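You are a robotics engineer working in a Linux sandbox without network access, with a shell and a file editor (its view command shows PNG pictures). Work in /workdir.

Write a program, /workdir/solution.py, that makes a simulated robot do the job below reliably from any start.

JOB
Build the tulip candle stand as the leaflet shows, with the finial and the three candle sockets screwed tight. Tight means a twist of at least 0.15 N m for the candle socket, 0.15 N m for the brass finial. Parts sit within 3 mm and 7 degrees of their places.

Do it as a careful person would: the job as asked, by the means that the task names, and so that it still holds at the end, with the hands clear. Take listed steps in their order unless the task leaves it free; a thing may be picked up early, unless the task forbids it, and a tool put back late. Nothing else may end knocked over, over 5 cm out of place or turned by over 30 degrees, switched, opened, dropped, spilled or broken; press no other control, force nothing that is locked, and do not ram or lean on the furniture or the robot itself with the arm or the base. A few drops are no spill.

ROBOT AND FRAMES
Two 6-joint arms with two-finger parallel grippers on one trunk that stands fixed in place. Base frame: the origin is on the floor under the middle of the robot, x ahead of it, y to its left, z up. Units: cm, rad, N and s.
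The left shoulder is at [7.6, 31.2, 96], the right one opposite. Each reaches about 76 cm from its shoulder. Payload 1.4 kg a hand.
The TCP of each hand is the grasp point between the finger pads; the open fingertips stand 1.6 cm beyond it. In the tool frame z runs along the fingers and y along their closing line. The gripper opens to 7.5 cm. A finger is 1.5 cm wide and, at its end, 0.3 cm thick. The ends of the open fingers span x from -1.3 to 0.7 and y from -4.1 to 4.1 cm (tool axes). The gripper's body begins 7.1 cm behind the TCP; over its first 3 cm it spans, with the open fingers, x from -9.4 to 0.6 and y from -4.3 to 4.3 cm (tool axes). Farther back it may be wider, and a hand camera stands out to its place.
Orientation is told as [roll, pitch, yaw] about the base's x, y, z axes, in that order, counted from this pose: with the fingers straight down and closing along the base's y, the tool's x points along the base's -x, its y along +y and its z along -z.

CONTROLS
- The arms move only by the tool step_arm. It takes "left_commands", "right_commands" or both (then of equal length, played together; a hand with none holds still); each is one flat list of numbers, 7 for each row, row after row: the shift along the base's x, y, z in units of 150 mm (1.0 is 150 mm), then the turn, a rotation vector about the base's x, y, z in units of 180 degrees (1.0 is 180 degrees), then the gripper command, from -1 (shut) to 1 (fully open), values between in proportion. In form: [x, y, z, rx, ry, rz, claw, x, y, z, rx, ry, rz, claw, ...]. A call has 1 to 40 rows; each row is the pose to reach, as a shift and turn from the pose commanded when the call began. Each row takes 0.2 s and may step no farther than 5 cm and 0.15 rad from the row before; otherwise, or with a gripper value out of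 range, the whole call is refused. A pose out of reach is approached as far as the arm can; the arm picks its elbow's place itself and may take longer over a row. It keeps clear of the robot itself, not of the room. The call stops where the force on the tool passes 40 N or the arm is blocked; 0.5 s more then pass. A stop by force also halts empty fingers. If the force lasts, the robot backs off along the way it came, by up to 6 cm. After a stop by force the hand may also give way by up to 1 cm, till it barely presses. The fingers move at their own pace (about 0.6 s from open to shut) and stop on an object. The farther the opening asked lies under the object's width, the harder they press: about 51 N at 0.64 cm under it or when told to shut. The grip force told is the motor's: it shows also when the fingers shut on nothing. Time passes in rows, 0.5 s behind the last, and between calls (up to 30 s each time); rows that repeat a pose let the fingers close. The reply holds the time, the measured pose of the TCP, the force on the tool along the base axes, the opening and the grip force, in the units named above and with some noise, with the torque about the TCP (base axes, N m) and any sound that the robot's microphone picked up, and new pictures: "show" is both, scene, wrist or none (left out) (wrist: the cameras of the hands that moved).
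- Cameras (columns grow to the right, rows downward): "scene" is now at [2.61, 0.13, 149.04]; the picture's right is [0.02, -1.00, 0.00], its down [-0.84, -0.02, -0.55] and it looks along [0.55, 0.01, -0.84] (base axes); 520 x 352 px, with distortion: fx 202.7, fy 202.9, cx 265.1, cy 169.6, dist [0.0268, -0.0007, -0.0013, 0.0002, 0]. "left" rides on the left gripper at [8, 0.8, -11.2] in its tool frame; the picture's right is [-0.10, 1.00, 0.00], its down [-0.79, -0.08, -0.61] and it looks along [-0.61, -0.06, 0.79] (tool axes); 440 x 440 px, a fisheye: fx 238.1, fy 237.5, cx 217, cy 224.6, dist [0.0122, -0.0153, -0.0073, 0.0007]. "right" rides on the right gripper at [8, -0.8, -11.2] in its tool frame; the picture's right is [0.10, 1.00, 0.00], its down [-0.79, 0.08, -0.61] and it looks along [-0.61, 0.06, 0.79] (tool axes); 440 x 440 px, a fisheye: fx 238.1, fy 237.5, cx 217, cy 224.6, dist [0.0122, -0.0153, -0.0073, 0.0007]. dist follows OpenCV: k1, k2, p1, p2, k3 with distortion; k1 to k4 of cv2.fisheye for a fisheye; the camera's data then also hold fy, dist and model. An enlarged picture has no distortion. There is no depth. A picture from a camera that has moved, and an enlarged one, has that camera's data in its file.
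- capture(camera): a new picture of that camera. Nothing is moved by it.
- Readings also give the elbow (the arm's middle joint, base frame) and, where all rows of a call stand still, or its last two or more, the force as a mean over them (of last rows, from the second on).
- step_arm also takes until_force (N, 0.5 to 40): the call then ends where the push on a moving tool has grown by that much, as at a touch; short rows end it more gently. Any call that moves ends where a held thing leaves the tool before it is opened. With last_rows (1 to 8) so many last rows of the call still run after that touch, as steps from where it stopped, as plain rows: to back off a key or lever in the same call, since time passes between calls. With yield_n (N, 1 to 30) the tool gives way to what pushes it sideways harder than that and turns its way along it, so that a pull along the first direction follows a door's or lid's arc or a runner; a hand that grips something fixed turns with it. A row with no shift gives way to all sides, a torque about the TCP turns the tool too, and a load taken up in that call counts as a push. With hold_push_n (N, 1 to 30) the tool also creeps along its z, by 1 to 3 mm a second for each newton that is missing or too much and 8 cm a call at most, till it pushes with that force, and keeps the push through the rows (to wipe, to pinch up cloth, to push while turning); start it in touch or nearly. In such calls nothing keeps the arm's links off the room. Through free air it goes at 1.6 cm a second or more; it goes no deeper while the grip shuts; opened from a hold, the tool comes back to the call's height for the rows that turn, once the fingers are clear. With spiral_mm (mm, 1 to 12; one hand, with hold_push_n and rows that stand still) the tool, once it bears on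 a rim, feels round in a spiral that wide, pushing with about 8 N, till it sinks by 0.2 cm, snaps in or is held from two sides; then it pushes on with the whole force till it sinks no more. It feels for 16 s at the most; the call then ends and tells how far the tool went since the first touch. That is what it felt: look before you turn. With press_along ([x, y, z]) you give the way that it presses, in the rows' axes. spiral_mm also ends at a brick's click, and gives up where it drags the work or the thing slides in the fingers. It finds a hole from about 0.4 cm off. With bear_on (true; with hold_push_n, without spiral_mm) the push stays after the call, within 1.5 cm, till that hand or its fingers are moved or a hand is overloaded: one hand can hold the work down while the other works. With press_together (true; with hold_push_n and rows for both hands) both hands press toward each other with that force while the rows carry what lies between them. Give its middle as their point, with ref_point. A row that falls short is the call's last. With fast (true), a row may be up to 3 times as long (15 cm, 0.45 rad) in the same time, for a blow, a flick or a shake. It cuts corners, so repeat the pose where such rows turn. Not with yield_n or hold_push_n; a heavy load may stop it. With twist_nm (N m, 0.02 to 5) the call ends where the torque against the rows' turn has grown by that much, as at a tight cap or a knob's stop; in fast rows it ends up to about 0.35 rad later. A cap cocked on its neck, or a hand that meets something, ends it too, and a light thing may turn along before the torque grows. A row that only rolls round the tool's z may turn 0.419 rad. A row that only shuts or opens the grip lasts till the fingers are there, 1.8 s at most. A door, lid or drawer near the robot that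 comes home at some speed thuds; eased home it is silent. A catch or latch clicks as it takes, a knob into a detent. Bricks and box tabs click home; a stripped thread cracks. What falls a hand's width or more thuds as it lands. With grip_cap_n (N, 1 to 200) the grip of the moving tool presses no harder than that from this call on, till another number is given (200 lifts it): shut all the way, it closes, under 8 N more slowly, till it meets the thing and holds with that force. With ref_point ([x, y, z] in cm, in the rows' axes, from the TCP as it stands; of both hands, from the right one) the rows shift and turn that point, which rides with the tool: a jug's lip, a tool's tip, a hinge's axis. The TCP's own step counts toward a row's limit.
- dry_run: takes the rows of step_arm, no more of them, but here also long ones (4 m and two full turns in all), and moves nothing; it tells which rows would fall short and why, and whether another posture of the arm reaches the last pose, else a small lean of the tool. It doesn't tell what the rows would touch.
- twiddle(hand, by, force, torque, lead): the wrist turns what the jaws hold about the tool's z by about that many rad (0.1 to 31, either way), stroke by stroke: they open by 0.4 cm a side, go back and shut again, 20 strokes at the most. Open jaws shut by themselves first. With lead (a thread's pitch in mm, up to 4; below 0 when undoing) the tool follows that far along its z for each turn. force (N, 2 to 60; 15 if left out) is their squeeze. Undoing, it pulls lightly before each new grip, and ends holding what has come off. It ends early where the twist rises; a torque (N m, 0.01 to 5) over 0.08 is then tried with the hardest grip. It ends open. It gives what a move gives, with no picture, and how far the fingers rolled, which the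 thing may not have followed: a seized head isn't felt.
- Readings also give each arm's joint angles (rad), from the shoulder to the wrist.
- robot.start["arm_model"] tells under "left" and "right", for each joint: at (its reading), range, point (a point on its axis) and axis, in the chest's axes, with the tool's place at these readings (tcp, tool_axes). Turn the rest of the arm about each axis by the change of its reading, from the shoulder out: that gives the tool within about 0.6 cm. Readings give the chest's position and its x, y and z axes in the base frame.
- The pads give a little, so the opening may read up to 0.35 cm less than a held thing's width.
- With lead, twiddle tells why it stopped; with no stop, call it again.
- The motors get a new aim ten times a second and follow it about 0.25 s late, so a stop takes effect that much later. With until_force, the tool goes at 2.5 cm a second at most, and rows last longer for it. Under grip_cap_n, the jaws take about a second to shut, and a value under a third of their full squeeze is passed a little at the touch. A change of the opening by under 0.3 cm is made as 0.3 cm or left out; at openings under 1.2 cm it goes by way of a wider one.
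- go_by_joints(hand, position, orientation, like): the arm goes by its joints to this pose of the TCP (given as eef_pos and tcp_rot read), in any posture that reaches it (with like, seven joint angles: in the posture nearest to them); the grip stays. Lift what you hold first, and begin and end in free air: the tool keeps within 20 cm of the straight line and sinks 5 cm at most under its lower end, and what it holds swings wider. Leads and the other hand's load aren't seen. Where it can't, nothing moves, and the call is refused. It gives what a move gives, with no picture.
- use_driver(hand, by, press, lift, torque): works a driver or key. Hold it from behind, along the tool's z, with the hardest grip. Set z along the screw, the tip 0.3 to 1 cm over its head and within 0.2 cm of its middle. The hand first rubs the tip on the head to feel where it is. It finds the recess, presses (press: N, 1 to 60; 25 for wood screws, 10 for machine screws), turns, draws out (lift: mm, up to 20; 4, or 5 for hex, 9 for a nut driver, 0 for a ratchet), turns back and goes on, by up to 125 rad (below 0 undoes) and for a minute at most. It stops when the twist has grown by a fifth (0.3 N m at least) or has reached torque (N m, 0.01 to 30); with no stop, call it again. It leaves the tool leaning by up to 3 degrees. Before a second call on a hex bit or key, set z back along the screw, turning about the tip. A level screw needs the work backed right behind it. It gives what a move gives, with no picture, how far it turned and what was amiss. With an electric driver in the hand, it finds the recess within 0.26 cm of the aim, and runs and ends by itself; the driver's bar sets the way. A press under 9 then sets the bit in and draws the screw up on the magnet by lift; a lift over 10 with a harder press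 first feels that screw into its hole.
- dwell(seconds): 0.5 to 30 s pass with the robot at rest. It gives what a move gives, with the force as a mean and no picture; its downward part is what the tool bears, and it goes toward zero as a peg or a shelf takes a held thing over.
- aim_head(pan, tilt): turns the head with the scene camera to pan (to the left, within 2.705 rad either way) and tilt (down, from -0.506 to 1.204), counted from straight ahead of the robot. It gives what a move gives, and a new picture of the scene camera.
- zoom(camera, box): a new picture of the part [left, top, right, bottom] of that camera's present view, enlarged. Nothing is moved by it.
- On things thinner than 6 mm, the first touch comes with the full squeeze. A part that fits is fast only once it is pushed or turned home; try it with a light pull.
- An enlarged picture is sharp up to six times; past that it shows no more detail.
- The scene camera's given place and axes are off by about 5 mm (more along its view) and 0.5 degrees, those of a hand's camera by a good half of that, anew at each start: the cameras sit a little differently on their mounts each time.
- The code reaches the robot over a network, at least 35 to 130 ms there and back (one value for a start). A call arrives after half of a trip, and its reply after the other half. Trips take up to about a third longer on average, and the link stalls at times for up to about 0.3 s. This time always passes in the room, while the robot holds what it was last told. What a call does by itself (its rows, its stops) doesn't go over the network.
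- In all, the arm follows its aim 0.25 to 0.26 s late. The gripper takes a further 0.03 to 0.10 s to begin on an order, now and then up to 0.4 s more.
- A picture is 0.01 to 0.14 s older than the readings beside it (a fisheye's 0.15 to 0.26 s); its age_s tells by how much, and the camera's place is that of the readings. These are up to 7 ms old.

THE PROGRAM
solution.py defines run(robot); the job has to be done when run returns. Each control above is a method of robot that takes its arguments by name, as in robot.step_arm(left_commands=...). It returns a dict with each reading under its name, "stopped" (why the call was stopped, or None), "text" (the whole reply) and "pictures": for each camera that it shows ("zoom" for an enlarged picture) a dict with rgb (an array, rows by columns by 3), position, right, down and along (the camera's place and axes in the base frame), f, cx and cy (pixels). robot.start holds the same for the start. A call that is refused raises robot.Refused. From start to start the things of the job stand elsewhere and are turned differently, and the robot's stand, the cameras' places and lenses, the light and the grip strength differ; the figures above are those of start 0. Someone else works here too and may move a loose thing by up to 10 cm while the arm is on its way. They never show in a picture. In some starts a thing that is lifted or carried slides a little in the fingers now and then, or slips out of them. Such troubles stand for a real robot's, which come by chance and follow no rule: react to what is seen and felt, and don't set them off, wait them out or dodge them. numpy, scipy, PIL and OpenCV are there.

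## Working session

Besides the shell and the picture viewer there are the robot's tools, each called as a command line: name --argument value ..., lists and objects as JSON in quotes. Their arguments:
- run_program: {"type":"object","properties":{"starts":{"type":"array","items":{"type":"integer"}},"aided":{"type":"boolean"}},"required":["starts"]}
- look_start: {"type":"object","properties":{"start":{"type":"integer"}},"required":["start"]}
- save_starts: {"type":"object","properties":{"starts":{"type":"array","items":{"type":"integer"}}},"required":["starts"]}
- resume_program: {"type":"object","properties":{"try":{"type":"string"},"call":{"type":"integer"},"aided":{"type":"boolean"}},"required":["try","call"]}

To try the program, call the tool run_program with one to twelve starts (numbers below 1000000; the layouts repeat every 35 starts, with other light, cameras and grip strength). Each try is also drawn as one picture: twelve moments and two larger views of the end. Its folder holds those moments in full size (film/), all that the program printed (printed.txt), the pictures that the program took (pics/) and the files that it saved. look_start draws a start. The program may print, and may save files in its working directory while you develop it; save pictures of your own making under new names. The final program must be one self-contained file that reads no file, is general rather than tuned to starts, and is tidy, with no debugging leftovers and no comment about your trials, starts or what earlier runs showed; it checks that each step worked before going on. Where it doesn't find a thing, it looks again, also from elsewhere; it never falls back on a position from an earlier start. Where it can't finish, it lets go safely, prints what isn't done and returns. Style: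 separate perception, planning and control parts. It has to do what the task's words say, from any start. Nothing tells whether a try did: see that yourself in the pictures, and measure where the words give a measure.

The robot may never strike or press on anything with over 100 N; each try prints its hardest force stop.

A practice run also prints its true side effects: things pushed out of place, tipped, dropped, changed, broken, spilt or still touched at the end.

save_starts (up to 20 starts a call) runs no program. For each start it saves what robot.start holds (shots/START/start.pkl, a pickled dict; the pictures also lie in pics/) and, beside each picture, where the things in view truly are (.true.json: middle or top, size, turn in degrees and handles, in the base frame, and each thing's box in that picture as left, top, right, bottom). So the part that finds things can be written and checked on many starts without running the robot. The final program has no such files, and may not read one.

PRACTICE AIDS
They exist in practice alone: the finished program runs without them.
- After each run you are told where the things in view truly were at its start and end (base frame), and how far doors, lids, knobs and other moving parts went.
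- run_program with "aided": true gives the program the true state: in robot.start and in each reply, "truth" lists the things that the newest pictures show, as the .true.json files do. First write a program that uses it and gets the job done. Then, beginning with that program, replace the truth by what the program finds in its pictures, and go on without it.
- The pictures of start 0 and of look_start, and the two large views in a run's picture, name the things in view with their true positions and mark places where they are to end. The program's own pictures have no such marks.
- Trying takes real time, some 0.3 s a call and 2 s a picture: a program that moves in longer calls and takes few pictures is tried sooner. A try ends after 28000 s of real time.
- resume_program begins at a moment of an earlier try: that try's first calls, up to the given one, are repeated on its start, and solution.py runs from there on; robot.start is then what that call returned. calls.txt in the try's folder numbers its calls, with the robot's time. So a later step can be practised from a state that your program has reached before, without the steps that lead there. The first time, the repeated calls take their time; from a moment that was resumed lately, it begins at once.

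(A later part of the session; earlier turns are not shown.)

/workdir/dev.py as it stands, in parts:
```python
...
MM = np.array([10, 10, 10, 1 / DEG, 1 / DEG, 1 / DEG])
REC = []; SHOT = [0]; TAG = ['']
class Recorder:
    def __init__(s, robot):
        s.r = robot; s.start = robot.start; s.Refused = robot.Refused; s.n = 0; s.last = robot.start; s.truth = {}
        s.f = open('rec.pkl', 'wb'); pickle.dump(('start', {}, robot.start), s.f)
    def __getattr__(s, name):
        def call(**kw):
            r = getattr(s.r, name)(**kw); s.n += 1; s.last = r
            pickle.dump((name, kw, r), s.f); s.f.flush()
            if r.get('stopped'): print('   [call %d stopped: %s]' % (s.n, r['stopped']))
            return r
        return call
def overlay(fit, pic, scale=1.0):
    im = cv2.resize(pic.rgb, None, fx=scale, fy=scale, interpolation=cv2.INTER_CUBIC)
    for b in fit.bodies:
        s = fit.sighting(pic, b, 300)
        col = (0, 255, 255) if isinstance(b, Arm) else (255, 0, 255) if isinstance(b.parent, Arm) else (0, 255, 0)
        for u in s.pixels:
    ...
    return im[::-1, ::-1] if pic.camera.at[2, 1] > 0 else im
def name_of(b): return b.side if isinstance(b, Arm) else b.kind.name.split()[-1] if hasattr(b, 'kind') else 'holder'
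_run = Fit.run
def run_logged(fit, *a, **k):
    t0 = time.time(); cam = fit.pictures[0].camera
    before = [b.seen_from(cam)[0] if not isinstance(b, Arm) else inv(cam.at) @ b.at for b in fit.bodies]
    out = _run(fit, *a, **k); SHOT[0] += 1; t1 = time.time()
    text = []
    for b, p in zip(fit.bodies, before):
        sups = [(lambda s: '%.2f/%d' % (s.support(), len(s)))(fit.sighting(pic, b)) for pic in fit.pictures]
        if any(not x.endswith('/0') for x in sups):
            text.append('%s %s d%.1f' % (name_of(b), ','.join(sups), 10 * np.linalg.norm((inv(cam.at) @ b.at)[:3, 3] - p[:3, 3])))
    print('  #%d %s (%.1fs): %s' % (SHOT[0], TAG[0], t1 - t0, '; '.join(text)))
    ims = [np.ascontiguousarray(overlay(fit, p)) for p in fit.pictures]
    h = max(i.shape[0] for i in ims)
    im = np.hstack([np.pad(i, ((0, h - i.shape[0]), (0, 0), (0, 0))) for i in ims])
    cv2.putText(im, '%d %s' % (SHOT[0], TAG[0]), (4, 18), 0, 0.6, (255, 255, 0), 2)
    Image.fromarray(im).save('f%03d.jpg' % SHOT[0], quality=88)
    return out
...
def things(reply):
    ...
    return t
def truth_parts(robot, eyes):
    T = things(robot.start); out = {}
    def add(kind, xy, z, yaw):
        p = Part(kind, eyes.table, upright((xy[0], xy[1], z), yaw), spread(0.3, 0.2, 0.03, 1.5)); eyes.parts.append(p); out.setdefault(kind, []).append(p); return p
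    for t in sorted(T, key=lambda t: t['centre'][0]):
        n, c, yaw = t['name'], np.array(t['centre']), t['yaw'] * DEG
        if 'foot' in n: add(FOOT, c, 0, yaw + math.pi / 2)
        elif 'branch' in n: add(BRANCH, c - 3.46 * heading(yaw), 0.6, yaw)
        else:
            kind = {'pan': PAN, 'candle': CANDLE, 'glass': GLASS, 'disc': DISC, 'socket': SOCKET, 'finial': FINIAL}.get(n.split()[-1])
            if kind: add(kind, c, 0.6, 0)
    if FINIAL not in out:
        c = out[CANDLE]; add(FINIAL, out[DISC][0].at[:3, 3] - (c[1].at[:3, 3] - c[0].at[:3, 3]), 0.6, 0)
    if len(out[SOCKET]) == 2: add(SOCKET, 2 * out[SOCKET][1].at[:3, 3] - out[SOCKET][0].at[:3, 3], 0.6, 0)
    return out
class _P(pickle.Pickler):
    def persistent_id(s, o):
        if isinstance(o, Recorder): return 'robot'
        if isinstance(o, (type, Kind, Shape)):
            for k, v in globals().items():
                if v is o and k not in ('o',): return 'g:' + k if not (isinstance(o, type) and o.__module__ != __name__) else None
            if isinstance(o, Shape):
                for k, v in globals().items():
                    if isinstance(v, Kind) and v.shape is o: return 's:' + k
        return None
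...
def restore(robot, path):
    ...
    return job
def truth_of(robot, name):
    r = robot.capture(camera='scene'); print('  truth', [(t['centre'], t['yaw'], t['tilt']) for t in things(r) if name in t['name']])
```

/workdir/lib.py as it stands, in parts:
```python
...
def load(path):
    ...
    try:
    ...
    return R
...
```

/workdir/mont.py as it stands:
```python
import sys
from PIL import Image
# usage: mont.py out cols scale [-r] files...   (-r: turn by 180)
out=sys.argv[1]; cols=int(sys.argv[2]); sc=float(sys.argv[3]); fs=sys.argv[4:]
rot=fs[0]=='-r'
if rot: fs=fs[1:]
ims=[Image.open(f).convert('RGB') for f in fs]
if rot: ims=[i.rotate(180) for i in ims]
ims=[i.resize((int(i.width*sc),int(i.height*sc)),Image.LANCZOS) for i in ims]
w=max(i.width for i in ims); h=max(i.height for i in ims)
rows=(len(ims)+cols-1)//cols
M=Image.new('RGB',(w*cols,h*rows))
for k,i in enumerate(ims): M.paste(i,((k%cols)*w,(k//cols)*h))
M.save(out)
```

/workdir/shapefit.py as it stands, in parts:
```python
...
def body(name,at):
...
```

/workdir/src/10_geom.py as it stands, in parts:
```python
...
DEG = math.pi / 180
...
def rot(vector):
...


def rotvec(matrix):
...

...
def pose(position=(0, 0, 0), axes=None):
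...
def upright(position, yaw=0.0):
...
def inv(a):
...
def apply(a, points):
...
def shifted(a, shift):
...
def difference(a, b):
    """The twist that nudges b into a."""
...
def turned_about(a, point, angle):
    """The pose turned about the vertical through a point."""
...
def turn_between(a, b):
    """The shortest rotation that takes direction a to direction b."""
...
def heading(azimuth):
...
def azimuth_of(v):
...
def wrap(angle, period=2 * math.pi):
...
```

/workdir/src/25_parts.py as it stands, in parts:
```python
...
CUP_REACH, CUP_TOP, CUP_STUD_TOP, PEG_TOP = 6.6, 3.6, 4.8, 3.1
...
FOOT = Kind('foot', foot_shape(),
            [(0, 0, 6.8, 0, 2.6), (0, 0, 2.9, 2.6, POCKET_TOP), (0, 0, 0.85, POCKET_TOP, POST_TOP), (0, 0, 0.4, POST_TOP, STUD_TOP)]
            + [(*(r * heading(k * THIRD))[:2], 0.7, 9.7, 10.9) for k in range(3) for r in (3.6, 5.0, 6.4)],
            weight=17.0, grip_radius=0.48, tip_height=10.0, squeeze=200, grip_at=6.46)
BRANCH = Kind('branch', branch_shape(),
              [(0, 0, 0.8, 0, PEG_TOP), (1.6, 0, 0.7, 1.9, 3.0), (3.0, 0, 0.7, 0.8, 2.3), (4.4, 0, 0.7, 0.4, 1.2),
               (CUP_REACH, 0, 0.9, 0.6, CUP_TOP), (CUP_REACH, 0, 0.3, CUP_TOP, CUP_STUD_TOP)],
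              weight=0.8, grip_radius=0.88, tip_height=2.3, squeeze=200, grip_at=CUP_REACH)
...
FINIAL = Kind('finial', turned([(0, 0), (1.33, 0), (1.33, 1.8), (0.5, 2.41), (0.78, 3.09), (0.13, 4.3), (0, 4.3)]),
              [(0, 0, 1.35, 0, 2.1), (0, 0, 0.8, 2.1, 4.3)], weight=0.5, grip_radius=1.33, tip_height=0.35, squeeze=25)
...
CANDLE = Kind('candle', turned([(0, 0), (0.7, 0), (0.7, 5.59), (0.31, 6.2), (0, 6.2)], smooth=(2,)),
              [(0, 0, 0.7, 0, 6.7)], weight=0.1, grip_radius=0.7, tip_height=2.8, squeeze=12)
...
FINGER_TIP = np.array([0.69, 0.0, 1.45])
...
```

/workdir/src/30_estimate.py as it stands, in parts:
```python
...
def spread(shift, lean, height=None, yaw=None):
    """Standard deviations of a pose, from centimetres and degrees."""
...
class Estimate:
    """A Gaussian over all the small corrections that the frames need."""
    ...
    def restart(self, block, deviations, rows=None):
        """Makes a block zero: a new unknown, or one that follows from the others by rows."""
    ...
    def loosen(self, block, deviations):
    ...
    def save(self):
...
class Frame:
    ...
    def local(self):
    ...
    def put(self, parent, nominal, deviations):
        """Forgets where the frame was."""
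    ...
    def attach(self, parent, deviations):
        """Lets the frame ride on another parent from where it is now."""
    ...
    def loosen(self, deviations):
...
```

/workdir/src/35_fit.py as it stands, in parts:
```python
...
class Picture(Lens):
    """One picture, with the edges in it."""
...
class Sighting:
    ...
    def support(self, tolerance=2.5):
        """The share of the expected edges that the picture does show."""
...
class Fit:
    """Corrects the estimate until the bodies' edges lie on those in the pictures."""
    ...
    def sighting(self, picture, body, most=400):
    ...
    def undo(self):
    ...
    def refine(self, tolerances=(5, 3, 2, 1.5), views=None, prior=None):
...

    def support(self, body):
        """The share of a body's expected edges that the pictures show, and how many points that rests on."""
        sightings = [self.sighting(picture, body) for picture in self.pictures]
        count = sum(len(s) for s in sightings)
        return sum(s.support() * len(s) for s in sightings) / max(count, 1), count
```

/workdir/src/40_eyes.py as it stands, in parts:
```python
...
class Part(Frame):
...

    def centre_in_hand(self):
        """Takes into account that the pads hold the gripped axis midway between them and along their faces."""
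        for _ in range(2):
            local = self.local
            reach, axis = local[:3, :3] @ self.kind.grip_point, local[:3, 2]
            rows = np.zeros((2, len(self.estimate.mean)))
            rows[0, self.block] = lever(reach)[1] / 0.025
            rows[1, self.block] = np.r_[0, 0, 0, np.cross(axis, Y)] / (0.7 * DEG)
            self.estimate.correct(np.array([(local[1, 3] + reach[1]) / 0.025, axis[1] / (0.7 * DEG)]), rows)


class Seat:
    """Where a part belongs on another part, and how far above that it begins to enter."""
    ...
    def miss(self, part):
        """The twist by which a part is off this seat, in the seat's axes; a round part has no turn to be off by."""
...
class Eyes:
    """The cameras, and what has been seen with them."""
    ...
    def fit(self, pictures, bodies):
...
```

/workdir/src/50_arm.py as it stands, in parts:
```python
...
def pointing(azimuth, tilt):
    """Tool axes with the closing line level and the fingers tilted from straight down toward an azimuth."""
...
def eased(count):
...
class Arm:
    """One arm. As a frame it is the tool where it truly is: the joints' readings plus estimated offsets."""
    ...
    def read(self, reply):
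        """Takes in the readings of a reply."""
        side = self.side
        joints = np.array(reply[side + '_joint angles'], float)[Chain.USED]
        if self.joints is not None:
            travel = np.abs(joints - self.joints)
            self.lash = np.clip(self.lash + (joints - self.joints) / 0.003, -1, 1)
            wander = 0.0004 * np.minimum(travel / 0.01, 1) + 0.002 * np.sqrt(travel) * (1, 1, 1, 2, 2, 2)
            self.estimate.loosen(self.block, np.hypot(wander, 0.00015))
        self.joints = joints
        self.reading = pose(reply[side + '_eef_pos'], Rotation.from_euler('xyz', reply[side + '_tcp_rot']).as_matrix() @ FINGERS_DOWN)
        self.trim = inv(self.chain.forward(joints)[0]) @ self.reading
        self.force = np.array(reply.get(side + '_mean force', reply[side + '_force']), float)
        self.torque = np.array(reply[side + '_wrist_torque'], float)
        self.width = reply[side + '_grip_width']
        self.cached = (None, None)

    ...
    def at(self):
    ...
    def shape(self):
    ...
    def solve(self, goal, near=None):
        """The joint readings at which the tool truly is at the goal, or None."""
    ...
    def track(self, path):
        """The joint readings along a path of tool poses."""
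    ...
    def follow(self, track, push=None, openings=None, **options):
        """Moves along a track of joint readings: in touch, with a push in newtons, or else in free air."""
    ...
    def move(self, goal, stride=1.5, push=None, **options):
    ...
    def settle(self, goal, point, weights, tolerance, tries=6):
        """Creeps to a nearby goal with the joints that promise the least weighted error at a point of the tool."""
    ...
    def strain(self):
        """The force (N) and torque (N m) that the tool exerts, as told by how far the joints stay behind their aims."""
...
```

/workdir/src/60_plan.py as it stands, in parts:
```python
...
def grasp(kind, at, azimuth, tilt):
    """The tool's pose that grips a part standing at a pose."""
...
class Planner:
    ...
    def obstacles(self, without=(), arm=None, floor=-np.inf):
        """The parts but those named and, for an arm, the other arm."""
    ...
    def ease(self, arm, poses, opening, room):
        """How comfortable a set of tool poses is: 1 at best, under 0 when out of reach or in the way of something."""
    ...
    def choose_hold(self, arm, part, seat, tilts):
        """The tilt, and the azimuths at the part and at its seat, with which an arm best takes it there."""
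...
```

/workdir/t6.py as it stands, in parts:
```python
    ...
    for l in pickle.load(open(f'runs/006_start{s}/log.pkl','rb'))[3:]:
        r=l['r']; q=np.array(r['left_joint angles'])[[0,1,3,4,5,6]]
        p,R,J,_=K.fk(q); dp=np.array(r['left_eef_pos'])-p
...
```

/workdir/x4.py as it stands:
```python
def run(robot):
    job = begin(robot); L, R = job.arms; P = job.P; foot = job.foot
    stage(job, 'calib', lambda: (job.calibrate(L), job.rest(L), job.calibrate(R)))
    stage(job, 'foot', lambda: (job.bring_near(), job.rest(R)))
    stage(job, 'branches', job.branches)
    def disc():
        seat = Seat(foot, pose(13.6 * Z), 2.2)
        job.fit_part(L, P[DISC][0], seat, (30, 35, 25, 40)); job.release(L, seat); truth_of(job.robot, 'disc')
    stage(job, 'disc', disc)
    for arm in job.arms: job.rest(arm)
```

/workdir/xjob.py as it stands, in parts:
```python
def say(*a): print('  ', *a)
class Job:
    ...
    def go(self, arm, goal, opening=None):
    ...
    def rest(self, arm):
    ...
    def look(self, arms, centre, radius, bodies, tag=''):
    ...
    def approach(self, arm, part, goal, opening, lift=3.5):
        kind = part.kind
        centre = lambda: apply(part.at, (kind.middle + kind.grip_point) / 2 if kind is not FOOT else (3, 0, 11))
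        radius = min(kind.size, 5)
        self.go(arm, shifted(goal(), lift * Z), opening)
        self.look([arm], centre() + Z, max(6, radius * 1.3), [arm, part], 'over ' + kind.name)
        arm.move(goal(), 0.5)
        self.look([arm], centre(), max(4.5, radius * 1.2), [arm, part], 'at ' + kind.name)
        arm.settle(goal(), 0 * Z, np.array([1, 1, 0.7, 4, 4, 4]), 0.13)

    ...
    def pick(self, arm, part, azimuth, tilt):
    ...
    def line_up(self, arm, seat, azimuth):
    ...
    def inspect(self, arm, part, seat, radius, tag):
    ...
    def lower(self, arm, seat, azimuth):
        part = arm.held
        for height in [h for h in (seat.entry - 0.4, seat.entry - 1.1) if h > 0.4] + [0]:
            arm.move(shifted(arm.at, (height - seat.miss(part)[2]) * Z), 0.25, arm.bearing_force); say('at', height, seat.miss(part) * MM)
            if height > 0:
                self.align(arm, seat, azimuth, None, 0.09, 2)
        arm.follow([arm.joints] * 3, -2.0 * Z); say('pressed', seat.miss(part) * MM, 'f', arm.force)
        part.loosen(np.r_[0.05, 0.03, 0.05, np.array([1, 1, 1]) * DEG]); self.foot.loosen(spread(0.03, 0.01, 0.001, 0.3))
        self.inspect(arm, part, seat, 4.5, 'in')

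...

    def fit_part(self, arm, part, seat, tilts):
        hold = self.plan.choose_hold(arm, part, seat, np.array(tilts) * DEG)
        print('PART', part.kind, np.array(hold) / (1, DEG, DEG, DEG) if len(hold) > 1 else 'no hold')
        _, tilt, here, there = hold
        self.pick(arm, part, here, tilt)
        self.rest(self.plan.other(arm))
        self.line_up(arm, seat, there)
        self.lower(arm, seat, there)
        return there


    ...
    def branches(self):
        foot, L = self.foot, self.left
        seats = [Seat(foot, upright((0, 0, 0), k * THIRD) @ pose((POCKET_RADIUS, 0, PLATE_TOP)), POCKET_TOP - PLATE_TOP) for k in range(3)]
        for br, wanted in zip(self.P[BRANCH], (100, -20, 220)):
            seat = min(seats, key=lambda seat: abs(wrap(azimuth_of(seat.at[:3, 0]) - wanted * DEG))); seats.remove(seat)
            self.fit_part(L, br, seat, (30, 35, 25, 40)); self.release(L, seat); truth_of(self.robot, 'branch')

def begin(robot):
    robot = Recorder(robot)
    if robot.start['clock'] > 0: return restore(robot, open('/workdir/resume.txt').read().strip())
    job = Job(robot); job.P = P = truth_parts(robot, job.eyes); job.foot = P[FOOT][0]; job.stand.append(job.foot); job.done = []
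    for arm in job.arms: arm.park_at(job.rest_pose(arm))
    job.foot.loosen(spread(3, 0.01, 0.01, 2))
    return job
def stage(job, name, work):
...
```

```bash
cd /workdir && sed -n 7,46p runs/011_start0/printed.txt | cut -c1-170; echo; sed -n 7,26p runs/011_start2/printed.txt | cut -c1-170; grep -A22 "PART branch" runs/011_start2/printed.txt | sed -n 25,48p | cut -c1-170; grep -h settled runs/011*/printed.txt | awk '{printf "%s:%.1f ",$3,$4}'
```

```text
== checkpoint calib at call 13
  #7 over foot (0.4s): right 0.62/149 d0.1; foot 0.63/549 d1.1
  #8 at foot (0.3s): right 0.58/173 d0.1; foot 0.56/434 d0.3
     settled in 0 0.439283626203145 [-0.36 -0.03  0.    0.16 -0.13  0.13]
   width 0.98 tilt 35.0 right [(array([42.31, -3.58]), -148), (array([41.51,  0.43]), 170), (array([36.58,  1.27]), 170), (array([37.79, -3.3 ]), -141)]
   lifted [ 0.95  0.92  1.1   0.29 -0.28 -0.07] [ 1.3 -0.6 -2.2]
   leg 0 [-5.8   0.48  4.26  0.43  1.    1.07] [-3.3 -3.1 -5.3] 0.98
  truth [([40.7, 0.4, 82.0], -158.0, 1)]
   leg 1 [ 4.9   1.85  2.97  0.3  -1.33 -0.25] [ 5.7  1.5 -7.3] 0.98
  truth [([37.3, 1.0, 81.9], -160.0, 0)]
   leg 2 [ 1.84  1.98  2.32  0.79 -0.22 -0.79] [ 1.2  1.1 -5.9] 0.98
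  truth [([38.0, -3.5, 81.9], -112.0, 0)]
   down [-0.94 -2.4   1.45  0.33  0.03 -0.05] [-2.8 -3.2  0.3]
  #9 slid (0.4s): right 0.62/139 d0.1; foot 0.63/566 d0.9
  truth [([38.0, -3.5, 81.9], -112.0, 0)]
   foot [38.09 -3.35 73.95] -142.06929962022988
== checkpoint foot at call 31
PART branch [  1.52  30.    70.   259.93]
  #10 over branch (0.6s): left 0.66/141 d0.1; branch 0.50/237 d1.3
  #11 at branch (0.3s): left 0.61/165 d0.0; branch 0.55/187 d0.3
     settled in 0 1.0141071930794034 [ 0.06  0.99 -0.05 -0.19  0.07  0.09]
   width 1.68
  #12 held branch (0.3s): left 0.57/151 d0.1; branch 0.53/149 d0.5
   in hand [-0.25 -0.22  0.45  0.14 -0.1   0.22] w 1.68
  #13 line branch (1.1s): foot 0.60/436,0.65/460 d1.8; left 0.52/134,0.56/66 d0.1; branch 0.57/149,0.56/245 d0.5
   miss [-2.18  0.61 36.73 -0.27 -0.31 -0.05] sd [0.16 0.16 0.15 0.17 0.23 0.22]
     1.0 [ 0.56 -0.69 30.07 -0.26 -0.33 -0.03]
     0.4 [ 1.35 -0.88 23.34 -0.39 -0.28 -0.06]
  #14 line branch (0.5s): foot 0.66/300,0.56/417 d1.2; left 0.50/95,0.00/0 d0.0; branch 0.49/150,0.51/180 d0.2
   miss [ 0.8  -1.15 24.23 -0.48 -0.07 -0.02] sd [0.13 0.13 0.1  0.14 0.19 0.17]
     settled in 1 0.3946761418330721 [-0.25  0.03 -0.1   0.25  0.14  0.  ]
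   at 1.6 [-0.54 -0.42 18.04 -0.14  0.67  0.03]
     settled in 0 0.8000490001018724 [-0.49  0.47 -0.    0.39  0.14 -0.02]
   at 0.8999999999999999 [-0.11 -0.81 14.06 -0.32  1.01 -0.08]
     settled in 2 1.737174721826604 [-0.99 -0.35  1.24  0.6   0.02 -0.09]
   at 0 [ 0.71 -0.32  5.74  0.56  1.06  0.86]
   pressed [ 1.99 -1.99  5.12  0.71  1.41  1.43] f [0.6 0.8 6.5]
  #15 in branch (0.8s): foot 0.61/303,0.47/429 d1.6; left 0.45/105,0.00/0 d0.0; branch 0.29/120,0.26/139 d1.0
   miss [ 2.2  -2.27  7.66  0.59  2.13  1.14] sd [0.26 0.21 0.18 0.29 0.41 0.35]
  #16 left branch (0.9s): foot 0.62/458,0.51/464 d1.4; branch 0.58/204,0.50/266 d4.9; left 0.56/120,0.59/44 d0.2

== checkpoint calib at call 13
  #7 over foot (0.4s): right 0.64/149 d0.1; foot 0.65/551 d1.6
  #8 at foot (0.4s): right 0.60/169 d0.0; foot 0.66/456 d0.8
     settled in 4 0.9004959712669784 [-0.06 -0.85  0.17 -0.18 -0.08 -0.09]
   width 0.99 tilt 35.0 right [(array([53.47, -0.35]), -128), (array([52.08,  1.19]), -149), (array([42.7 , -4.55]), -149), (array([42.7 , -4.55]), -149)]
   lifted [ 1.   -0.02  2.25  0.08 -0.37  0.11] [-2.4  0.3 -7. ]
   leg 0 [ 1.3  -0.05  5.05 -0.2  -0.51  0.55] [ 1.5  1.1 -7.4] 0.99
  truth [([53.5, 1.0, 81.9], -117.0, 0)]
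   leg 1 [ 5.97  3.86  4.84  1.06 -1.57 -0.46] [ 4.9  3.1 -6.6] 0.99
  truth [([45.1, -4.5, 81.9], -119.0, 0)]
   down [-2.98 -2.45  3.31  0.21 -0.39 -0.08] [-3.3 -2.3  1.9]
  #9 slid (0.4s): right 0.69/140 d0.0; foot 0.63/570 d0.9
  truth [([45.1, -4.5, 81.9], -119.0, 0)]
   foot [43.38 -4.23 74.16] -149.37008825538203
== checkpoint foot at call 33
PART branch [  1.32  30.    80.   259.63]
  #10 over branch (0.3s): left 0.66/139 d0.1; branch 0.20/230 d18.1
  #11 at branch (0.3s): left 0.62/166 d0.0; branch 0.12/273 d3.0
     settled in 3 0.8993383772642993 [-0.55  0.19 -0.45  0.45  0.17  0.18]
   width 1.67
PART branch [  1.3   40.   -80.   -20.92]
  #17 over branch (0.3s): left 0.71/134 d0.0; branch 0.29/272 d11.9
  #18 at branch (0.3s): left 0.69/169 d0.0; branch 0.29/282 d3.5
     settled in 1 0.6239974183388062 [-0.05 -0.14  0.4   0.29  0.2   0.29]
   width 1.67
  #19 held branch (0.3s): left 0.60/158 d0.0; branch 0.53/242 d1.5
   in hand [ 0.29 -1.5   0.24 -1.15  0.83 -0.92] w 1.67
  #20 line branch (0.9s): foot 0.60/370,0.57/502 d7.9; branch 0.67/197,0.48/211 d7.0; left 0.68/158,0.85/66 d0.2; branch 0.46/228,0.19/204 d0.7
   miss [-3.42  0.14 33.71  0.28  0.75 -0.67] sd [0.22 0.23 0.18 0.23 0.29 0.16]
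     1.0 [ 1.2  -0.08 26.95  0.08 -0.14  0.03]
     0.4 [ 1.98 -0.52 26.24 -0.38 -0.46 -0.15]
  #21 line branch (0.7s): foot 0.64/301,0.45/475 d0.6; branch 0.63/68,0.56/66 d0.5; left 0.50/35,0.63/19 d0.0; branch 0.39/183,0.19/165 d0.1
   miss [ 1.99 -0.67 26.74 -0.33 -0.39 -0.17] sd [0.14 0.15 0.13 0.19 0.24 0.14]
     settled in 1 0.42272074566229123 [ 0.36 -0.08 -0.02  0.2  -0.01  0.06]
   at 1.6 [ 2.65 -0.63 20.86 -0.54 -0.83 -0.02]
     settled in 2 3.011132917080994 [-2.04  2.07  0.35  0.62  0.35  0.1 ]
   at 0.8999999999999999 [ 6.38 -1.96 16.27 -0.79 -1.73 -0.03]
     settled in 2 2.537634608602921 [-1.11  2.12  0.52  0.59  0.24  0.2 ]
   at 0 [ 7.77 -1.78  8.74 -0.85 -2.2  -0.31]
   pressed [ 3.12 -0.73  0.53 -0.55 -0.96 -0.39] f [ 1.1 -1.1  2.1]
  #22 in branch (1.1s): foot 0.61/242,0.21/453 d2.3; branch 0.64/60,0.36/72 d1.8; left 0.62/100,0.04/33 d0.1; branch 0.38/129,0.35/149 d0.4
   miss [ 4.27 -0.28  1.72 -0.2  -0.16  0.08] sd [0.19 0.15 0.14 0.29 0.36 0.22]
  #23 left branch (0.9s): foot 0.54/325,0.24/492 d1.7; branch 0.73/148,0.30/209 d1.4; branch 0.21/212,0.32/158 d1.3; left 0.73/176,0.05/45 d0.1
--
0:0.4 0:1.0 1:0.4 0:0.8 2:1.7 0:1.3 6:1.0 0:0.4 0:0.4 1:1.1 0:0.5 0:0.7 0:0.2 0:0.7 1:0.6 0:0.8 0:0.8 4:0.9 3:0.9 1:0.6 2:1.2 0:0.9 1:0.6 1:0.4 2:3.0 2:2.5 2:0.7 6:1.2 2:3.6 2:1.8 0:1.1 6:0.9 2:3.1 2:3.3 
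```

```bash
cd /workdir && python mont.py v/m.png 4 0.8 runs/011_start2/f0{01,04,10,11,12,17,31,32}.jpg; python mont.py v/m2.png 2 0.9 runs/011_start0/f0{14,15,16,36}.jpg
```

```text
(no output)
```

View /workdir/v/m.png

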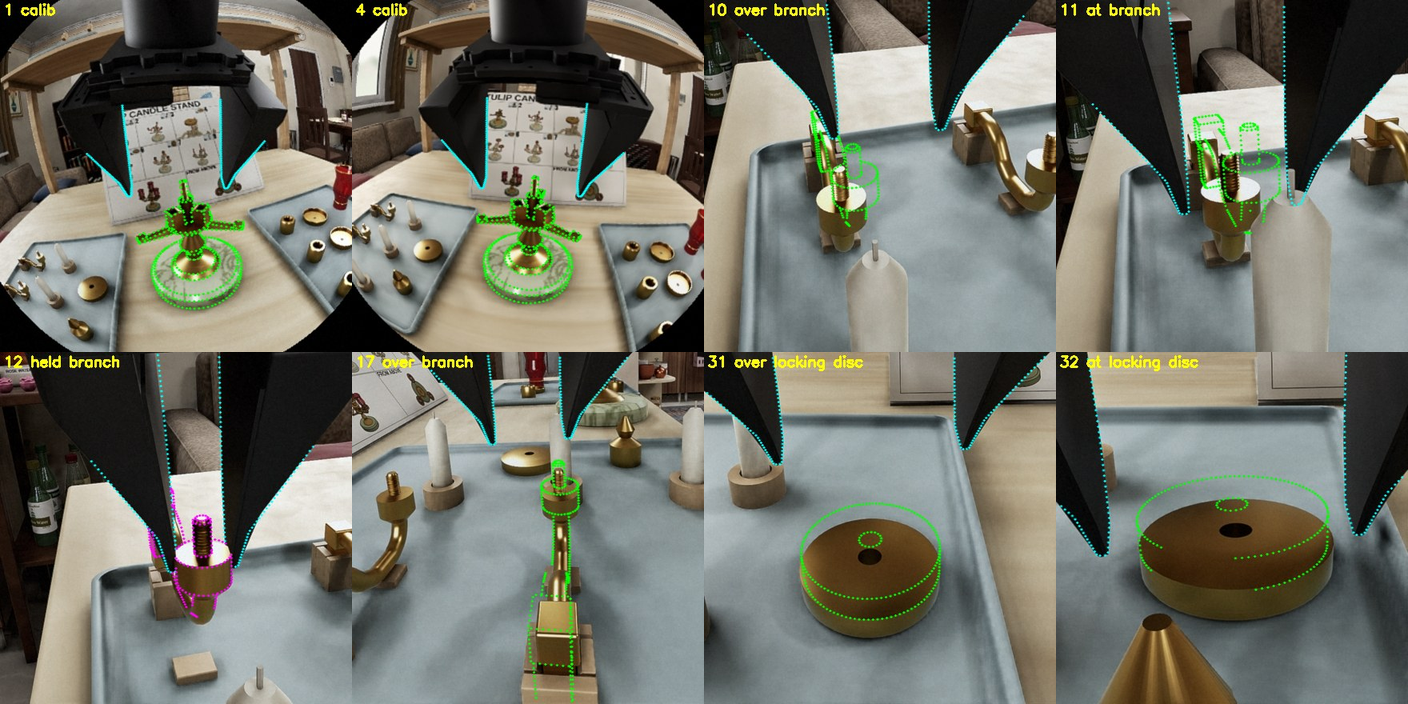

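View /workdir/v/m2.png

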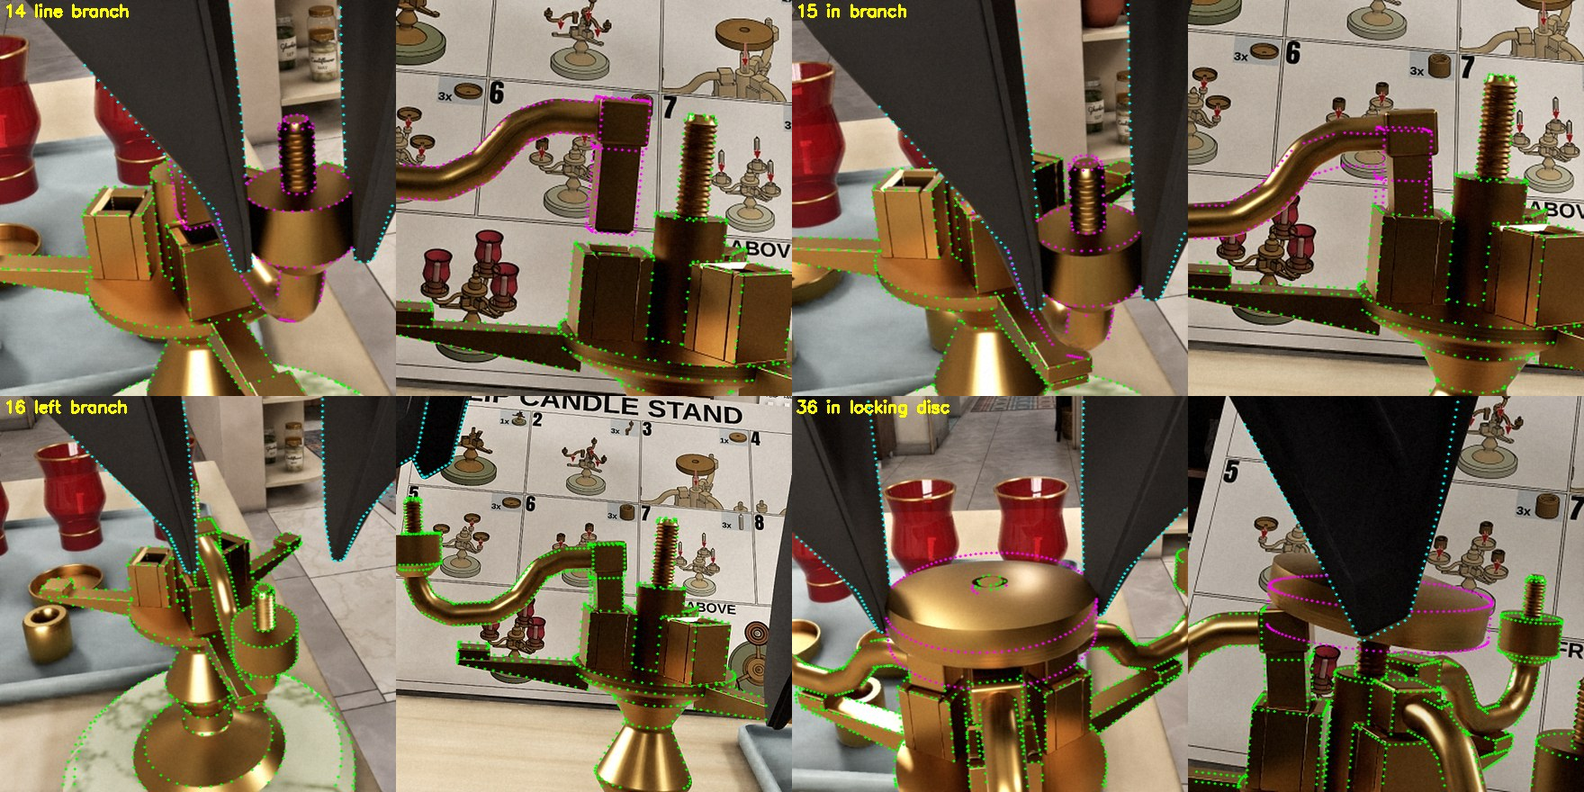

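```bash
cd /workdir && cat > a1.py <<'E'
from lib import *
import sys
exec(open('dev.py').read().split('class Recorder')[0]); exec('def things(r): return r["truth"]\n'+'def truth_parts'+open('dev.py').read().split('def truth_parts')[1].split('class _P')[0])
run=sys.argv[1]; R=load('runs/%s/rec.pkl'%run)
class Rb: start=R[0][2]
est=Estimate(); arms=[Arm(Rb,s,est) for s in('left','right')]; eyes=Eyes(Rb,est,arms); P=truth_parts(Rb,eyes); foot=P[FOOT][0]
t=[t for t in Rb.start['truth'] if 'foot' in t['name']][0]; y=t['yaw']*DEG+math.pi/2
foot.put(eyes.table,upright((*(np.array(t['centre'][:2])-0.7*heading(y)[:2]),0),y),spread(0.06,0.02,0.01,0.5))
for p in eyes.parts[:]:
    if p is not foot: p.put(eyes.table,p.nominal,spread(0.06,0.2,0.03,0.5))
est.restart(eyes.table.block,spread(0,0.001,0.001,0))
n=0; gripped=set()
for i,(name,kw,r) in enumerate(R[1:],1):
    if 'left_joint angles' in r:
        for a in arms: a.read(r)
    if name in('zoom','capture') and kw['camera']!='scene':
        a=arms[kw['camera']=='right']
        if max(x.width<2 for x in arms) or r['pictures'] is None: continue
        d=list(r['pictures'].values())[0]; pic=Picture(d,a.camera)
        c=a.at[:3,3]; near=min(eyes.parts,key=lambda p:np.linalg.norm(p.middle-c))
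        if near is foot and i>14 or (near.kind in(CANDLE,FINIAL)): continue
        if near in gripped: continue
        if i>14: gripped.add(near)
        est.loosen(a.block,np.array([4,4,4,8,8,8])*1e-3)
        f=eyes.fit([pic],[a,near])
        print(i,a.side,near.kind,'sup %.2f'%f.support(near)[0],'q',a.joints,'off',a.offsets*1e3,'err',difference(a.at,a.reading)*MM,'cam',est.mean[a.camera.block]*MM)
E
python a1.py 011_start2 | cut -c1-250; python a1.py 011_start0 | cut -c1-250
```

```text
4 left foot sup 0.52 q [0.71 0.64 1.19 0.8  1.94 0.58] off [ 14.46  14.13   7.08  28.25  66.61 -33.93] err [-4.05 11.06 -8.46  5.53 -0.03 -0.58] cam [ 5.85 -1.25 -1.9  -0.08  0.03  0.07]
5 left foot sup 0.66 q [0.71 0.64 1.19 0.8  1.94 0.58] off [ 16.02  21.45  -3.61  34.61  68.63 -36.12] err [-3.66 10.21 -8.9   5.79  0.03 -0.72] cam [ 5.67 -1.52 -2.13 -0.11  0.16  0.01]
7 left foot sup 0.66 q [ 0.41  0.61  1.2   0.76  1.14 -0.54] off [ 21.89  23.2  -14.5   49.82  72.81 -18.72] err [ -6.32   2.99 -13.98   4.97   1.04  -0.04] cam [ 5.59 -1.3  -2.02  0.04  0.21 -0.  ]
10 right foot sup 0.51 q [0.72 0.64 1.2  0.81 1.93 0.58] off [-14.86   8.43   5.61  44.08  -7.1   20.85] err [ -4.5  -12.66  -9.29  -1.23   2.79  -1.73] cam [ 3.34  1.11 -0.17 -0.01  0.15 -0.01]
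11 right foot sup 0.66 q [0.72 0.64 1.2  0.81 1.93 0.58] off [-19.49  14.15  -4.86  52.05 -14.46  21.22] err [ -3.45 -13.21  -9.44  -1.05   3.18  -1.83] cam [ 3.22  1.2  -0.54  0.1   0.27 -0.02]
13 right foot sup 0.60 q [ 0.43  0.61  1.22  0.74  1.22 -0.6 ] off [-14.7   23.81 -22.55  70.98 -13.56  45.1 ] err [ -9.91  -7.45 -10.33  -0.38   5.44  -2.46] cam [ 3.15  0.26 -0.26 -0.2   0.25 -0.2 ]
31 right candle socket sup 0.00 q [0.63 0.11 2.11 0.23 1.62 0.02] off [-14.71  23.87 -22.82  71.42 -13.6   45.48] err [-6.87 -6.85 -9.52 -0.61  4.58 -2.39] cam [ 3.17  0.22 -0.21 -0.19  0.24 -0.22]
35 left branch sup 0.47 q [0.16 0.46 1.89 0.72 2.02 1.61] off [ 25.2   26.24 -26.32  24.18  77.06 -46.6 ] err [-0.31  4.43 -0.35  4.89  1.85 -3.47] cam [ 5.66 -0.37 -1.97  0.41  0.2   0.14]
69 left branch sup 0.37 q [-0.18  0.74  1.48  0.84  0.8  -1.51] off [ 29.75  17.37 -28.22  41.76  61.64 -57.16] err [-1.34 -4.97 -5.45  3.75  0.14 -3.96] cam [ 5.73 -0.21 -1.72  0.47  0.13  0.17]
103 left branch sup 0.61 q [0.   0.78 1.39 0.38 1.52 0.06] off [ 23.37  21.75 -28.52  42.72  58.08 -27.53] err [-3.59 -2.79 -6.43  3.69  2.03 -0.96] cam [ 5.71 -0.25 -1.67  0.46  0.14  0.16]
143 left locking disc sup 0.83 q [0.3  0.71 1.59 0.29 1.74 0.48] off [ 16.18  34.9  -41.76  48.25  65.32 -32.57] err [-1.54  3.4  -7.03  4.78  1.32 -0.81] cam [ 5.69 -0.35 -1.68  0.42  0.15  0.15]
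4 left foot sup 0.23 q [0.75 0.36 1.61 0.67 1.94 0.59] off [-52.07  -3.29  -6.93  -4.94 147.68 -69.86] err [28.79 41.09 11.    7.44 -5.38  3.97] cam [-2.31  0.15  1.15 -0.04 -0.15  0.04]
5 left foot sup 0.22 q [0.75 0.36 1.61 0.67 1.94 0.59] off [-58.05  -6.57  -8.22  -2.16 167.44 -73.88] err [31.43 46.46 13.72  8.3  -6.05  4.7 ] cam [-2.17  0.14  0.79  0.01 -0.13  0.01]
7 left foot sup 0.19 q [ 0.41  0.35  1.62  0.68  1.17 -0.58] off [-59.35  -3.01 -20.68  -3.36 156.75 -56.35] err [30.98 44.81  4.27  7.71 -5.89  4.95] cam [-1.87 -0.09  1.27  0.02 -0.34 -0.09]
10 right foot sup 0.26 q [0.82 0.18 1.84 0.63 1.96 0.61] off [  51.85   -2.01  -31.55 -112.26   -6.24  -39.03] err [ 7.66 38.95 21.95  5.11 -5.57  4.85] cam [-0.43 -1.13  0.07  0.14 -0.19 -0.13]
11 right foot sup 0.24 q [0.82 0.18 1.84 0.63 1.96 0.61] off [  57.45    3.59  -30.87 -113.82    1.1   -49.2 ] err [ 6.97 39.41 19.81  4.34 -5.7   5.41] cam [-0.36 -1.21  0.06  0.23 -0.21 -0.19]
13 right foot sup 0.21 q [ 0.43  0.16  1.85  0.64  1.17 -0.61] off [  45.06   18.08  -44.41 -114.44   24.09  -32.36] err [26.55 28.97 18.28  1.99 -8.76  3.37] cam [-0.48 -1.29 -0.3   0.26 -0.08 -0.22]
33 left branch sup 0.13 q [0.05 0.24 2.26 0.5  2.02 1.24] off [-53.27   2.54 -16.91  -7.91 139.59 -59.84] err [ 3.12 40.47  9.88  8.35  0.21  1.48] cam [-1.95 -0.19  1.    0.01 -0.23 -0.14]
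64 left branch sup 0.22 q [-0.21  0.6   1.7   0.86  1.01 -1.59] off [-47.34  -5.84 -18.63  16.97 126.75 -59.31] err [-1.27 39.41  1.69  7.48 -0.36 -0.44] cam [-1.91 -0.07  1.31  0.08 -0.3  -0.12]
96 right candle socket sup 0.00 q [ 0.1   0.14  2.14  0.61  0.8  -1.24] off [  45.97   17.74  -43.92 -114.68   25.42  -30.29] err [34.59 15.22 11.4  -0.64 -9.4   3.2 ] cam [-0.43 -1.21 -0.41  0.29 -0.08 -0.21]
99 left branch sup 0.12 q [-0.07  0.62  1.71  0.3   1.49 -0.04] off [-43.7   -9.09 -24.59   0.03 124.11 -49.14] err [ 6.01 43.37 11.36  7.71 -1.24  3.6 ] cam [-1.92  0.01  1.42  0.11 -0.31 -0.1 ]
130 left locking disc sup 0.12 q [0.27 0.63 1.97 0.07 1.75 0.41] off [-51.8  -10.66 -23.33  -0.41 132.6  -51.76] err [18.76 41.9  13.64  7.51 -3.19  3.82] cam [-1.86  0.06  1.32  0.13 -0.32 -0.09]
```

```bash
cd /workdir && python - <<'E'
s=open('src/50_arm.py').read()
old=s[s.index("            wander = "):s.index("        self.joints = joints\n")]
new='''            backlash = 0.0004 * np.minimum(travel / 0.01, 1) + 0.00015
            wander = (0.0015 * np.sqrt(travel) + 0.004 * min(np.linalg.norm(travel), 2.0)) * (1, 1, 1, 1.5, 1.5, 1.5)
            self.estimate.loosen(self.block, np.hypot(backlash, wander))
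'''
s=s.replace(old,new)
open('src/50_arm.py','w').write(s)

s=open('src/35_fit.py').read()
s=s.replace('''    def support(self, body):
''','''    def retry(self, body, twists):
        """Fits again from other starting poses of a body, and keeps what the pictures bear out best."""
        best = self.support(body)[0] + 0.03, self.estimate.save()
        views = [(picture, body) for picture in self.pictures]
        mean, cov = self.estimate.save()
        for twist in twists:
            start = mean.copy()
            start[body.block] = self.prior[0][body.block] + twist
            wide = cov.copy()
            wide[body.block, body.block] += self.prior[1][body.block, body.block]
            self.estimate.restore((start, wide))
            self.refine((8, 5, 3), views, (start, wide))
            if self.support(body)[0] > best[0] - 0.05:
                self.refine((3, 2, 1.5))
                best = max(best, (self.support(body)[0], self.estimate.save()), key=lambda option: option[0])
        self.estimate.restore(best[1])
        return self

    def support(self, body):
''')
open('src/35_fit.py','w').write(s)

s=open('src/40_eyes.py').read()
s=s.replace('''    def centre_in_hand(self):''','''    def pivots(self, angles):
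        """Twists that swing the held part between the pads."""
        grip = self.local[:3, :3] @ self.kind.grip_point
        return [np.r_[grip - rot(Y * angle) @ grip, Y * angle] for angle in angles]

    def allow_slip(self, shift, swing):
        """Lets the held part have slid along the pads and swung between them."""
        twist = self.pivots([1e-3])[0] * 1e3 * swing
        self.loosen(np.r_[shift, 0.01, shift, np.array([0.3, 0.1, 0.3]) * DEG])
        self.estimate.cov[self.block, self.block] += np.outer(twist, twist)

    def centre_in_hand(self):''')
open('src/40_eyes.py','w').write(s)

s=open('dev.py').read()
s=s.replace("_run = Fit.run\n","_run = Eyes.fit\n")
a=s.index("def run_logged"); b=s.index("def things")
s=s[:a]+'''def report(fit, t0=None):
    SHOT[0] += 1; text = []; now = fit.estimate.save(); cam = fit.pictures[0].camera
    fit.estimate.restore(fit.prior); before = [inv(cam.at) @ b.at for b in fit.bodies]; fit.estimate.restore(now)
    for b, p in zip(fit.bodies, before):
        sups = [(lambda s: '%.2f/%d' % (s.support(), len(s)))(fit.sighting(pic, b)) for pic in fit.pictures]
        if any(not x.endswith('/0') for x in sups):
            text.append('%s %s d%.1f' % (name_of(b), ','.join(sups), 10 * np.linalg.norm((inv(cam.at) @ b.at)[:3, 3] - p[:3, 3])))
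    print('  #%d %s: %s' % (SHOT[0], TAG[0], '; '.join(text)))
    ims = [np.ascontiguousarray(overlay(fit, p)) for p in fit.pictures]
    h = max(i.shape[0] for i in ims)
    im = np.hstack([np.pad(i, ((0, h - i.shape[0]), (0, 0), (0, 0))) for i in ims])
    cv2.putText(im, '%d %s' % (SHOT[0], TAG[0]), (4, 18), 0, 0.6, (255, 255, 0), 2)
    Image.fromarray(im).save('f%03d.jpg' % SHOT[0], quality=88)
    return fit
Eyes.fit = lambda *a, **k: report(_run(*a, **k))
_retry = Fit.retry
def retry_logged(fit, *a, **k):
    TAG[0] += ' retry'; return report(_retry(fit, *a, **k))
Fit.retry = retry_logged
'''+s[b:]
s=s.replace("def truth_of(robot, name):\n    r = robot.capture(camera='scene');","def truth_of(robot, name, r=None):\n    r = r or robot.capture(camera='scene');")
open('dev.py','w').write(s)
E
cat >> src/60_plan.py <<'E'

    def choose_stroke(self, arm, part, at, tilts):
        """The tilt and the two azimuths between which an arm can best turn a screw part clockwise."""
        kind, room, best = part.kind, self.obstacles([part]), (-np.inf,)
        turns = np.arange(90, -91, -10) * DEG
        bearing = self.bearing(arm, at[:3, 3])
        for tilt in tilts:
            tools = [grasp(kind, at, bearing + turn, tilt) for turn in turns]
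            free = [self.ease(arm, [tool, shifted(tool, 1.2 * Z)], kind.opening, room) > 0.1 for tool in tools]
            first = 0
            for last, good in enumerate(free):
                first = first if good else last + 1
                if last > first and turns[first] - turns[last] - tilt > best[0]:
                    best = turns[first] - turns[last] - tilt, tilt, bearing + turns[first], bearing + turns[last]
        return best[1:]
E
python - <<'E'
s=open('/workdir/xjob.py').read()
s=s.replace('''        self.look([arm], centre() + Z, max(6, radius * 1.3), [arm, part], 'over ' + kind.name)
''','''        fit = self.look([arm], centre() + Z, max(6, radius * 1.3), [arm, part], 'over ' + kind.name)
        if fit.support(part)[0] < 0.45:
            first = fit.support(part)[0], self.estimate.save(); fit.undo(); part.loosen(spread(1.5, 1, 0.8, 5))
            if self.eyes.fit(fit.pictures, fit.bodies).support(part)[0] < first[0] + 0.03: self.estimate.restore(first[1])
''')
a=s.index("        part.loosen(np.r_[0.05, 0.03, 0.05"); b=s.index("    def fit_part(")
s=s[:a]+'''        part.allow_slip(0.05, 5 * DEG); self.foot.loosen(spread(0.03, 0.01, 0.001, 0.3))
        fit = self.inspect(arm, part, seat, 4.5, 'in')
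        if fit.support(part)[0] < 0.45:
            fit.retry(part, part.pivots(np.array([-12, -6, 6, 12]) * DEG)); say('miss', seat.miss(part) * MM)

    def release(self, arm, seat):
        part = arm.held
        arm.follow([arm.joints] * 2, 0 * Z)
        part.attach(seat.parent, spread(0.15, 3)); arm.held = None; self.stand.append(part)
        arm.grip(part.kind.opening); arm.move(shifted(arm.at, max(3, part.kind.height - part.kind.tip_height + 0.8) * Z), 1)
        self.check(arm, part, seat)

    def check(self, arm, part, seat):
        fit = self.inspect(arm, part, seat, max(5, part.kind.size * 1.4), 'left')
        if fit.support(part)[0] < 0.45:
            fit.retry(part, [difference(seat.local, part.nominal) - fit.prior[0][part.block] if part.kind is BRANCH else np.r_[seat.local[:3, 3] - part.nominal[:3, 3], rotvec(turn_between(part.nominal[:3, 2], Z))] - fit.prior[0][part.block]]); say('miss', seat.miss(part) * MM)

    def press_home(self, arm, part, seat):
        top = apply(part.at, (0, 0, PEG_TOP)); room = self.obstacles([part]); best = (-np.inf,)
        for tilt in np.array([15, 25, 35]) * DEG:
            for turn in np.arange(-75, 76, 15) * DEG:
                axes = pointing(self.plan.bearing(arm, top) + turn, tilt)
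                tool = pose(top - axes @ (FINGER_TIP - 0.1 * X), axes)
                score = self.plan.ease(arm, [shifted(tool, h * Z) for h in (1.0, -0.3)], 0, room) - 0.1 * turn ** 2 - 0.3 * tilt
                best = max(best, (score, tool, tilt, turn), key=lambda option: option[0])
        say('press', best[0], best[2] / DEG, best[3] / DEG); tool = best[1]
        self.go(arm, shifted(tool, 1.0 * Z), 1e-3)
        self.inspect(arm, part, seat, 4.5, 'tap')
        shift = apply(part.at, (0, 0, PEG_TOP)) - top
        arm.settle(shifted(tool, shift + 0.5 * Z), FINGER_TIP, np.array([1, 1, 0.2, 1, 1, 1]), 0.1)
        home = shifted(tool, apply(seat.at, (0, 0, PEG_TOP)) - top)
        arm.move(home, 0.15, 0 * Z); say('tapped', difference(arm.at, home) * MM, arm.force)
        for force in (3, 6, 9):
            arm.follow([arm.solve(home, arm.joints)] * 3, -force * Z); say('tapped', difference(arm.at, home) * MM, arm.force)
            if difference(arm.at, home)[2] < 0.08: break
        arm.move(shifted(arm.at, 2.5 * Z), 0.6)
        part.put(seat.parent, seat.local, spread(0.1, 2)); self.foot.loosen(spread(0.05, 0.01, 0.001, 0.5))
        self.check(arm, part, seat)

'''+s[b:]
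s=s.replace("self.release(L, seat); truth_of(self.robot, 'branch')","""self.release(L, seat)
            if seat.miss(br)[2] > 0.1: self.press_home(L, br, seat)
            truth_of(self.robot, 'branch')""")
s=s.replace('''
def begin(robot):''','''
    def stroke(self, arm, part, axis, tilt, first, last, pitch=0.15):
        count = math.ceil(1.3 * abs(first - last) / 0.12)
        start = arm.at
        path = [shifted(turned_about(start, axis, (last - first) * t), pitch * (last - first) * t / (2 * math.pi) * Z) for t in (eased(count) + np.arange(1, count + 1) / count) / 2]
        arm.follow(arm.track(path), -1.5 * Z)
        say('stroke', difference(arm.at, path[-1]) * MM, 'strain', arm.strain(), 'T', arm.torque, 'f', arm.force, 'w', arm.width)

def begin(robot):''')
open('/workdir/xjob.py','w').write(s)
s=open('/workdir/x4.py').read()
s=s.replace("    for arm in job.arms: job.rest(arm)\n",'''    fin = P[FINIAL][0]; seat = Seat(foot, pose(14.7 * Z), 1.1); robot = job.robot
    def bring():
        _, tilt, here, there = job.plan.choose_hold(L, fin, seat, np.array((30, 25, 35, 40)) * DEG)
        job.pick(L, fin, here, tilt); job.rest(R)
        job.first = job.plan.choose_stroke(L, fin, seat.at, [tilt]); say('first', np.array(job.first) / DEG)
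        job.line_up(L, seat, job.first[1])
    stage(job, 'finial', bring)
    L.move(shifted(L.at, (seat.entry - 0.3 - seat.miss(fin)[2]) * Z), 0.15, L.bearing_force); say('at', seat.miss(fin) * MM)
    L.follow([L.joints] * 3, -2.0 * Z); say('pressed', seat.miss(fin) * MM, L.force)
    job.inspect(L, fin, seat, 4.5, 'on'); truth_of(robot, 'finial', robot.last)
    job.rest(R)
    axis = seat.at[:3, 3]; tilt, first, last = job.first
    job.stroke(L, fin, axis, tilt, first, last); say('miss', seat.miss(fin) * MM)
    job.watchers = [L]; job.inspect(L, fin, seat, 4.5, 'turned'); truth_of(robot, 'finial', robot.last)
    L.follow([L.joints] * 2, 0 * Z); fin.attach(foot, spread(0.05, 1)); L.held = None; job.stand.append(fin)
    tilt, first, last = job.plan.choose_stroke(L, fin, seat.at, np.array([0, 5, 10, 15, 20, 25, 30]) * DEG); say('then', tilt / DEG, first / DEG, last / DEG)
    squeeze = 10; tight = 0
    for n in range(30):
        L.grip(FINIAL.opening)
        at = upright(np.r_[seat.at[:2, 3], fin.at[2, 3]])
        now = azimuth_of(L.at[:3, 1]) - math.pi / 2; now = first + wrap(now - first + 2) - 2; t0 = math.acos(-L.at[2, 2])
        L.follow(L.track([grasp(FINIAL, at, now + (first - now) * t, t0 + (tilt - t0) * t) for t in eased(math.ceil(12 * abs(first - now)) + 3)]))
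        h0 = seat.miss(fin)[2]; fin.loosen(spread(0.02, 0.3, 0.08)); foot.loosen(spread(0.05, 0.01, 0.001, 0.5))
        job.inspect(L, fin, seat, 4.5, 'open'); truth_of(robot, 'finial', robot.last)
        if n > 3 and h0 - seat.miss(fin)[2] < 0.02 and seat.miss(fin)[2] < 0.2: tight += 1
        if tight: squeeze = [10, 10, 15, 20, 30, 40, 200, 200][tight]; tight += tight > 1 and h0 - seat.miss(fin)[2] >= 0.02
        at = upright(np.r_[seat.at[:2, 3], fin.at[2, 3]])
        L.settle(grasp(FINIAL, at, first, tilt), 0 * Z, np.array([1, 1, 0.4, 3, 3, 0.3]), 0.1, 3)
        L.grip(0, squeeze); say('squeeze', squeeze, robot.last['left_finger_force'], L.width)
        job.stroke(L, fin, seat.at[:3, 3], tilt, first, last if not tight else first - 0.5)
        if 'sound' in robot.last['text'] or 'crack' in robot.last['text']: print(robot.last['text'])
        L.follow([L.joints] * 2, 0 * Z)
        if tight >= 6: break
    L.grip(5); L.move(shifted(L.at, 5 * Z))
    for arm in job.arms: job.rest(arm)
''')
open('/workdir/x4.py','w').write(s)
E
./mk.sh dev.py xjob.py x4.py
```

```text
(no output)
```

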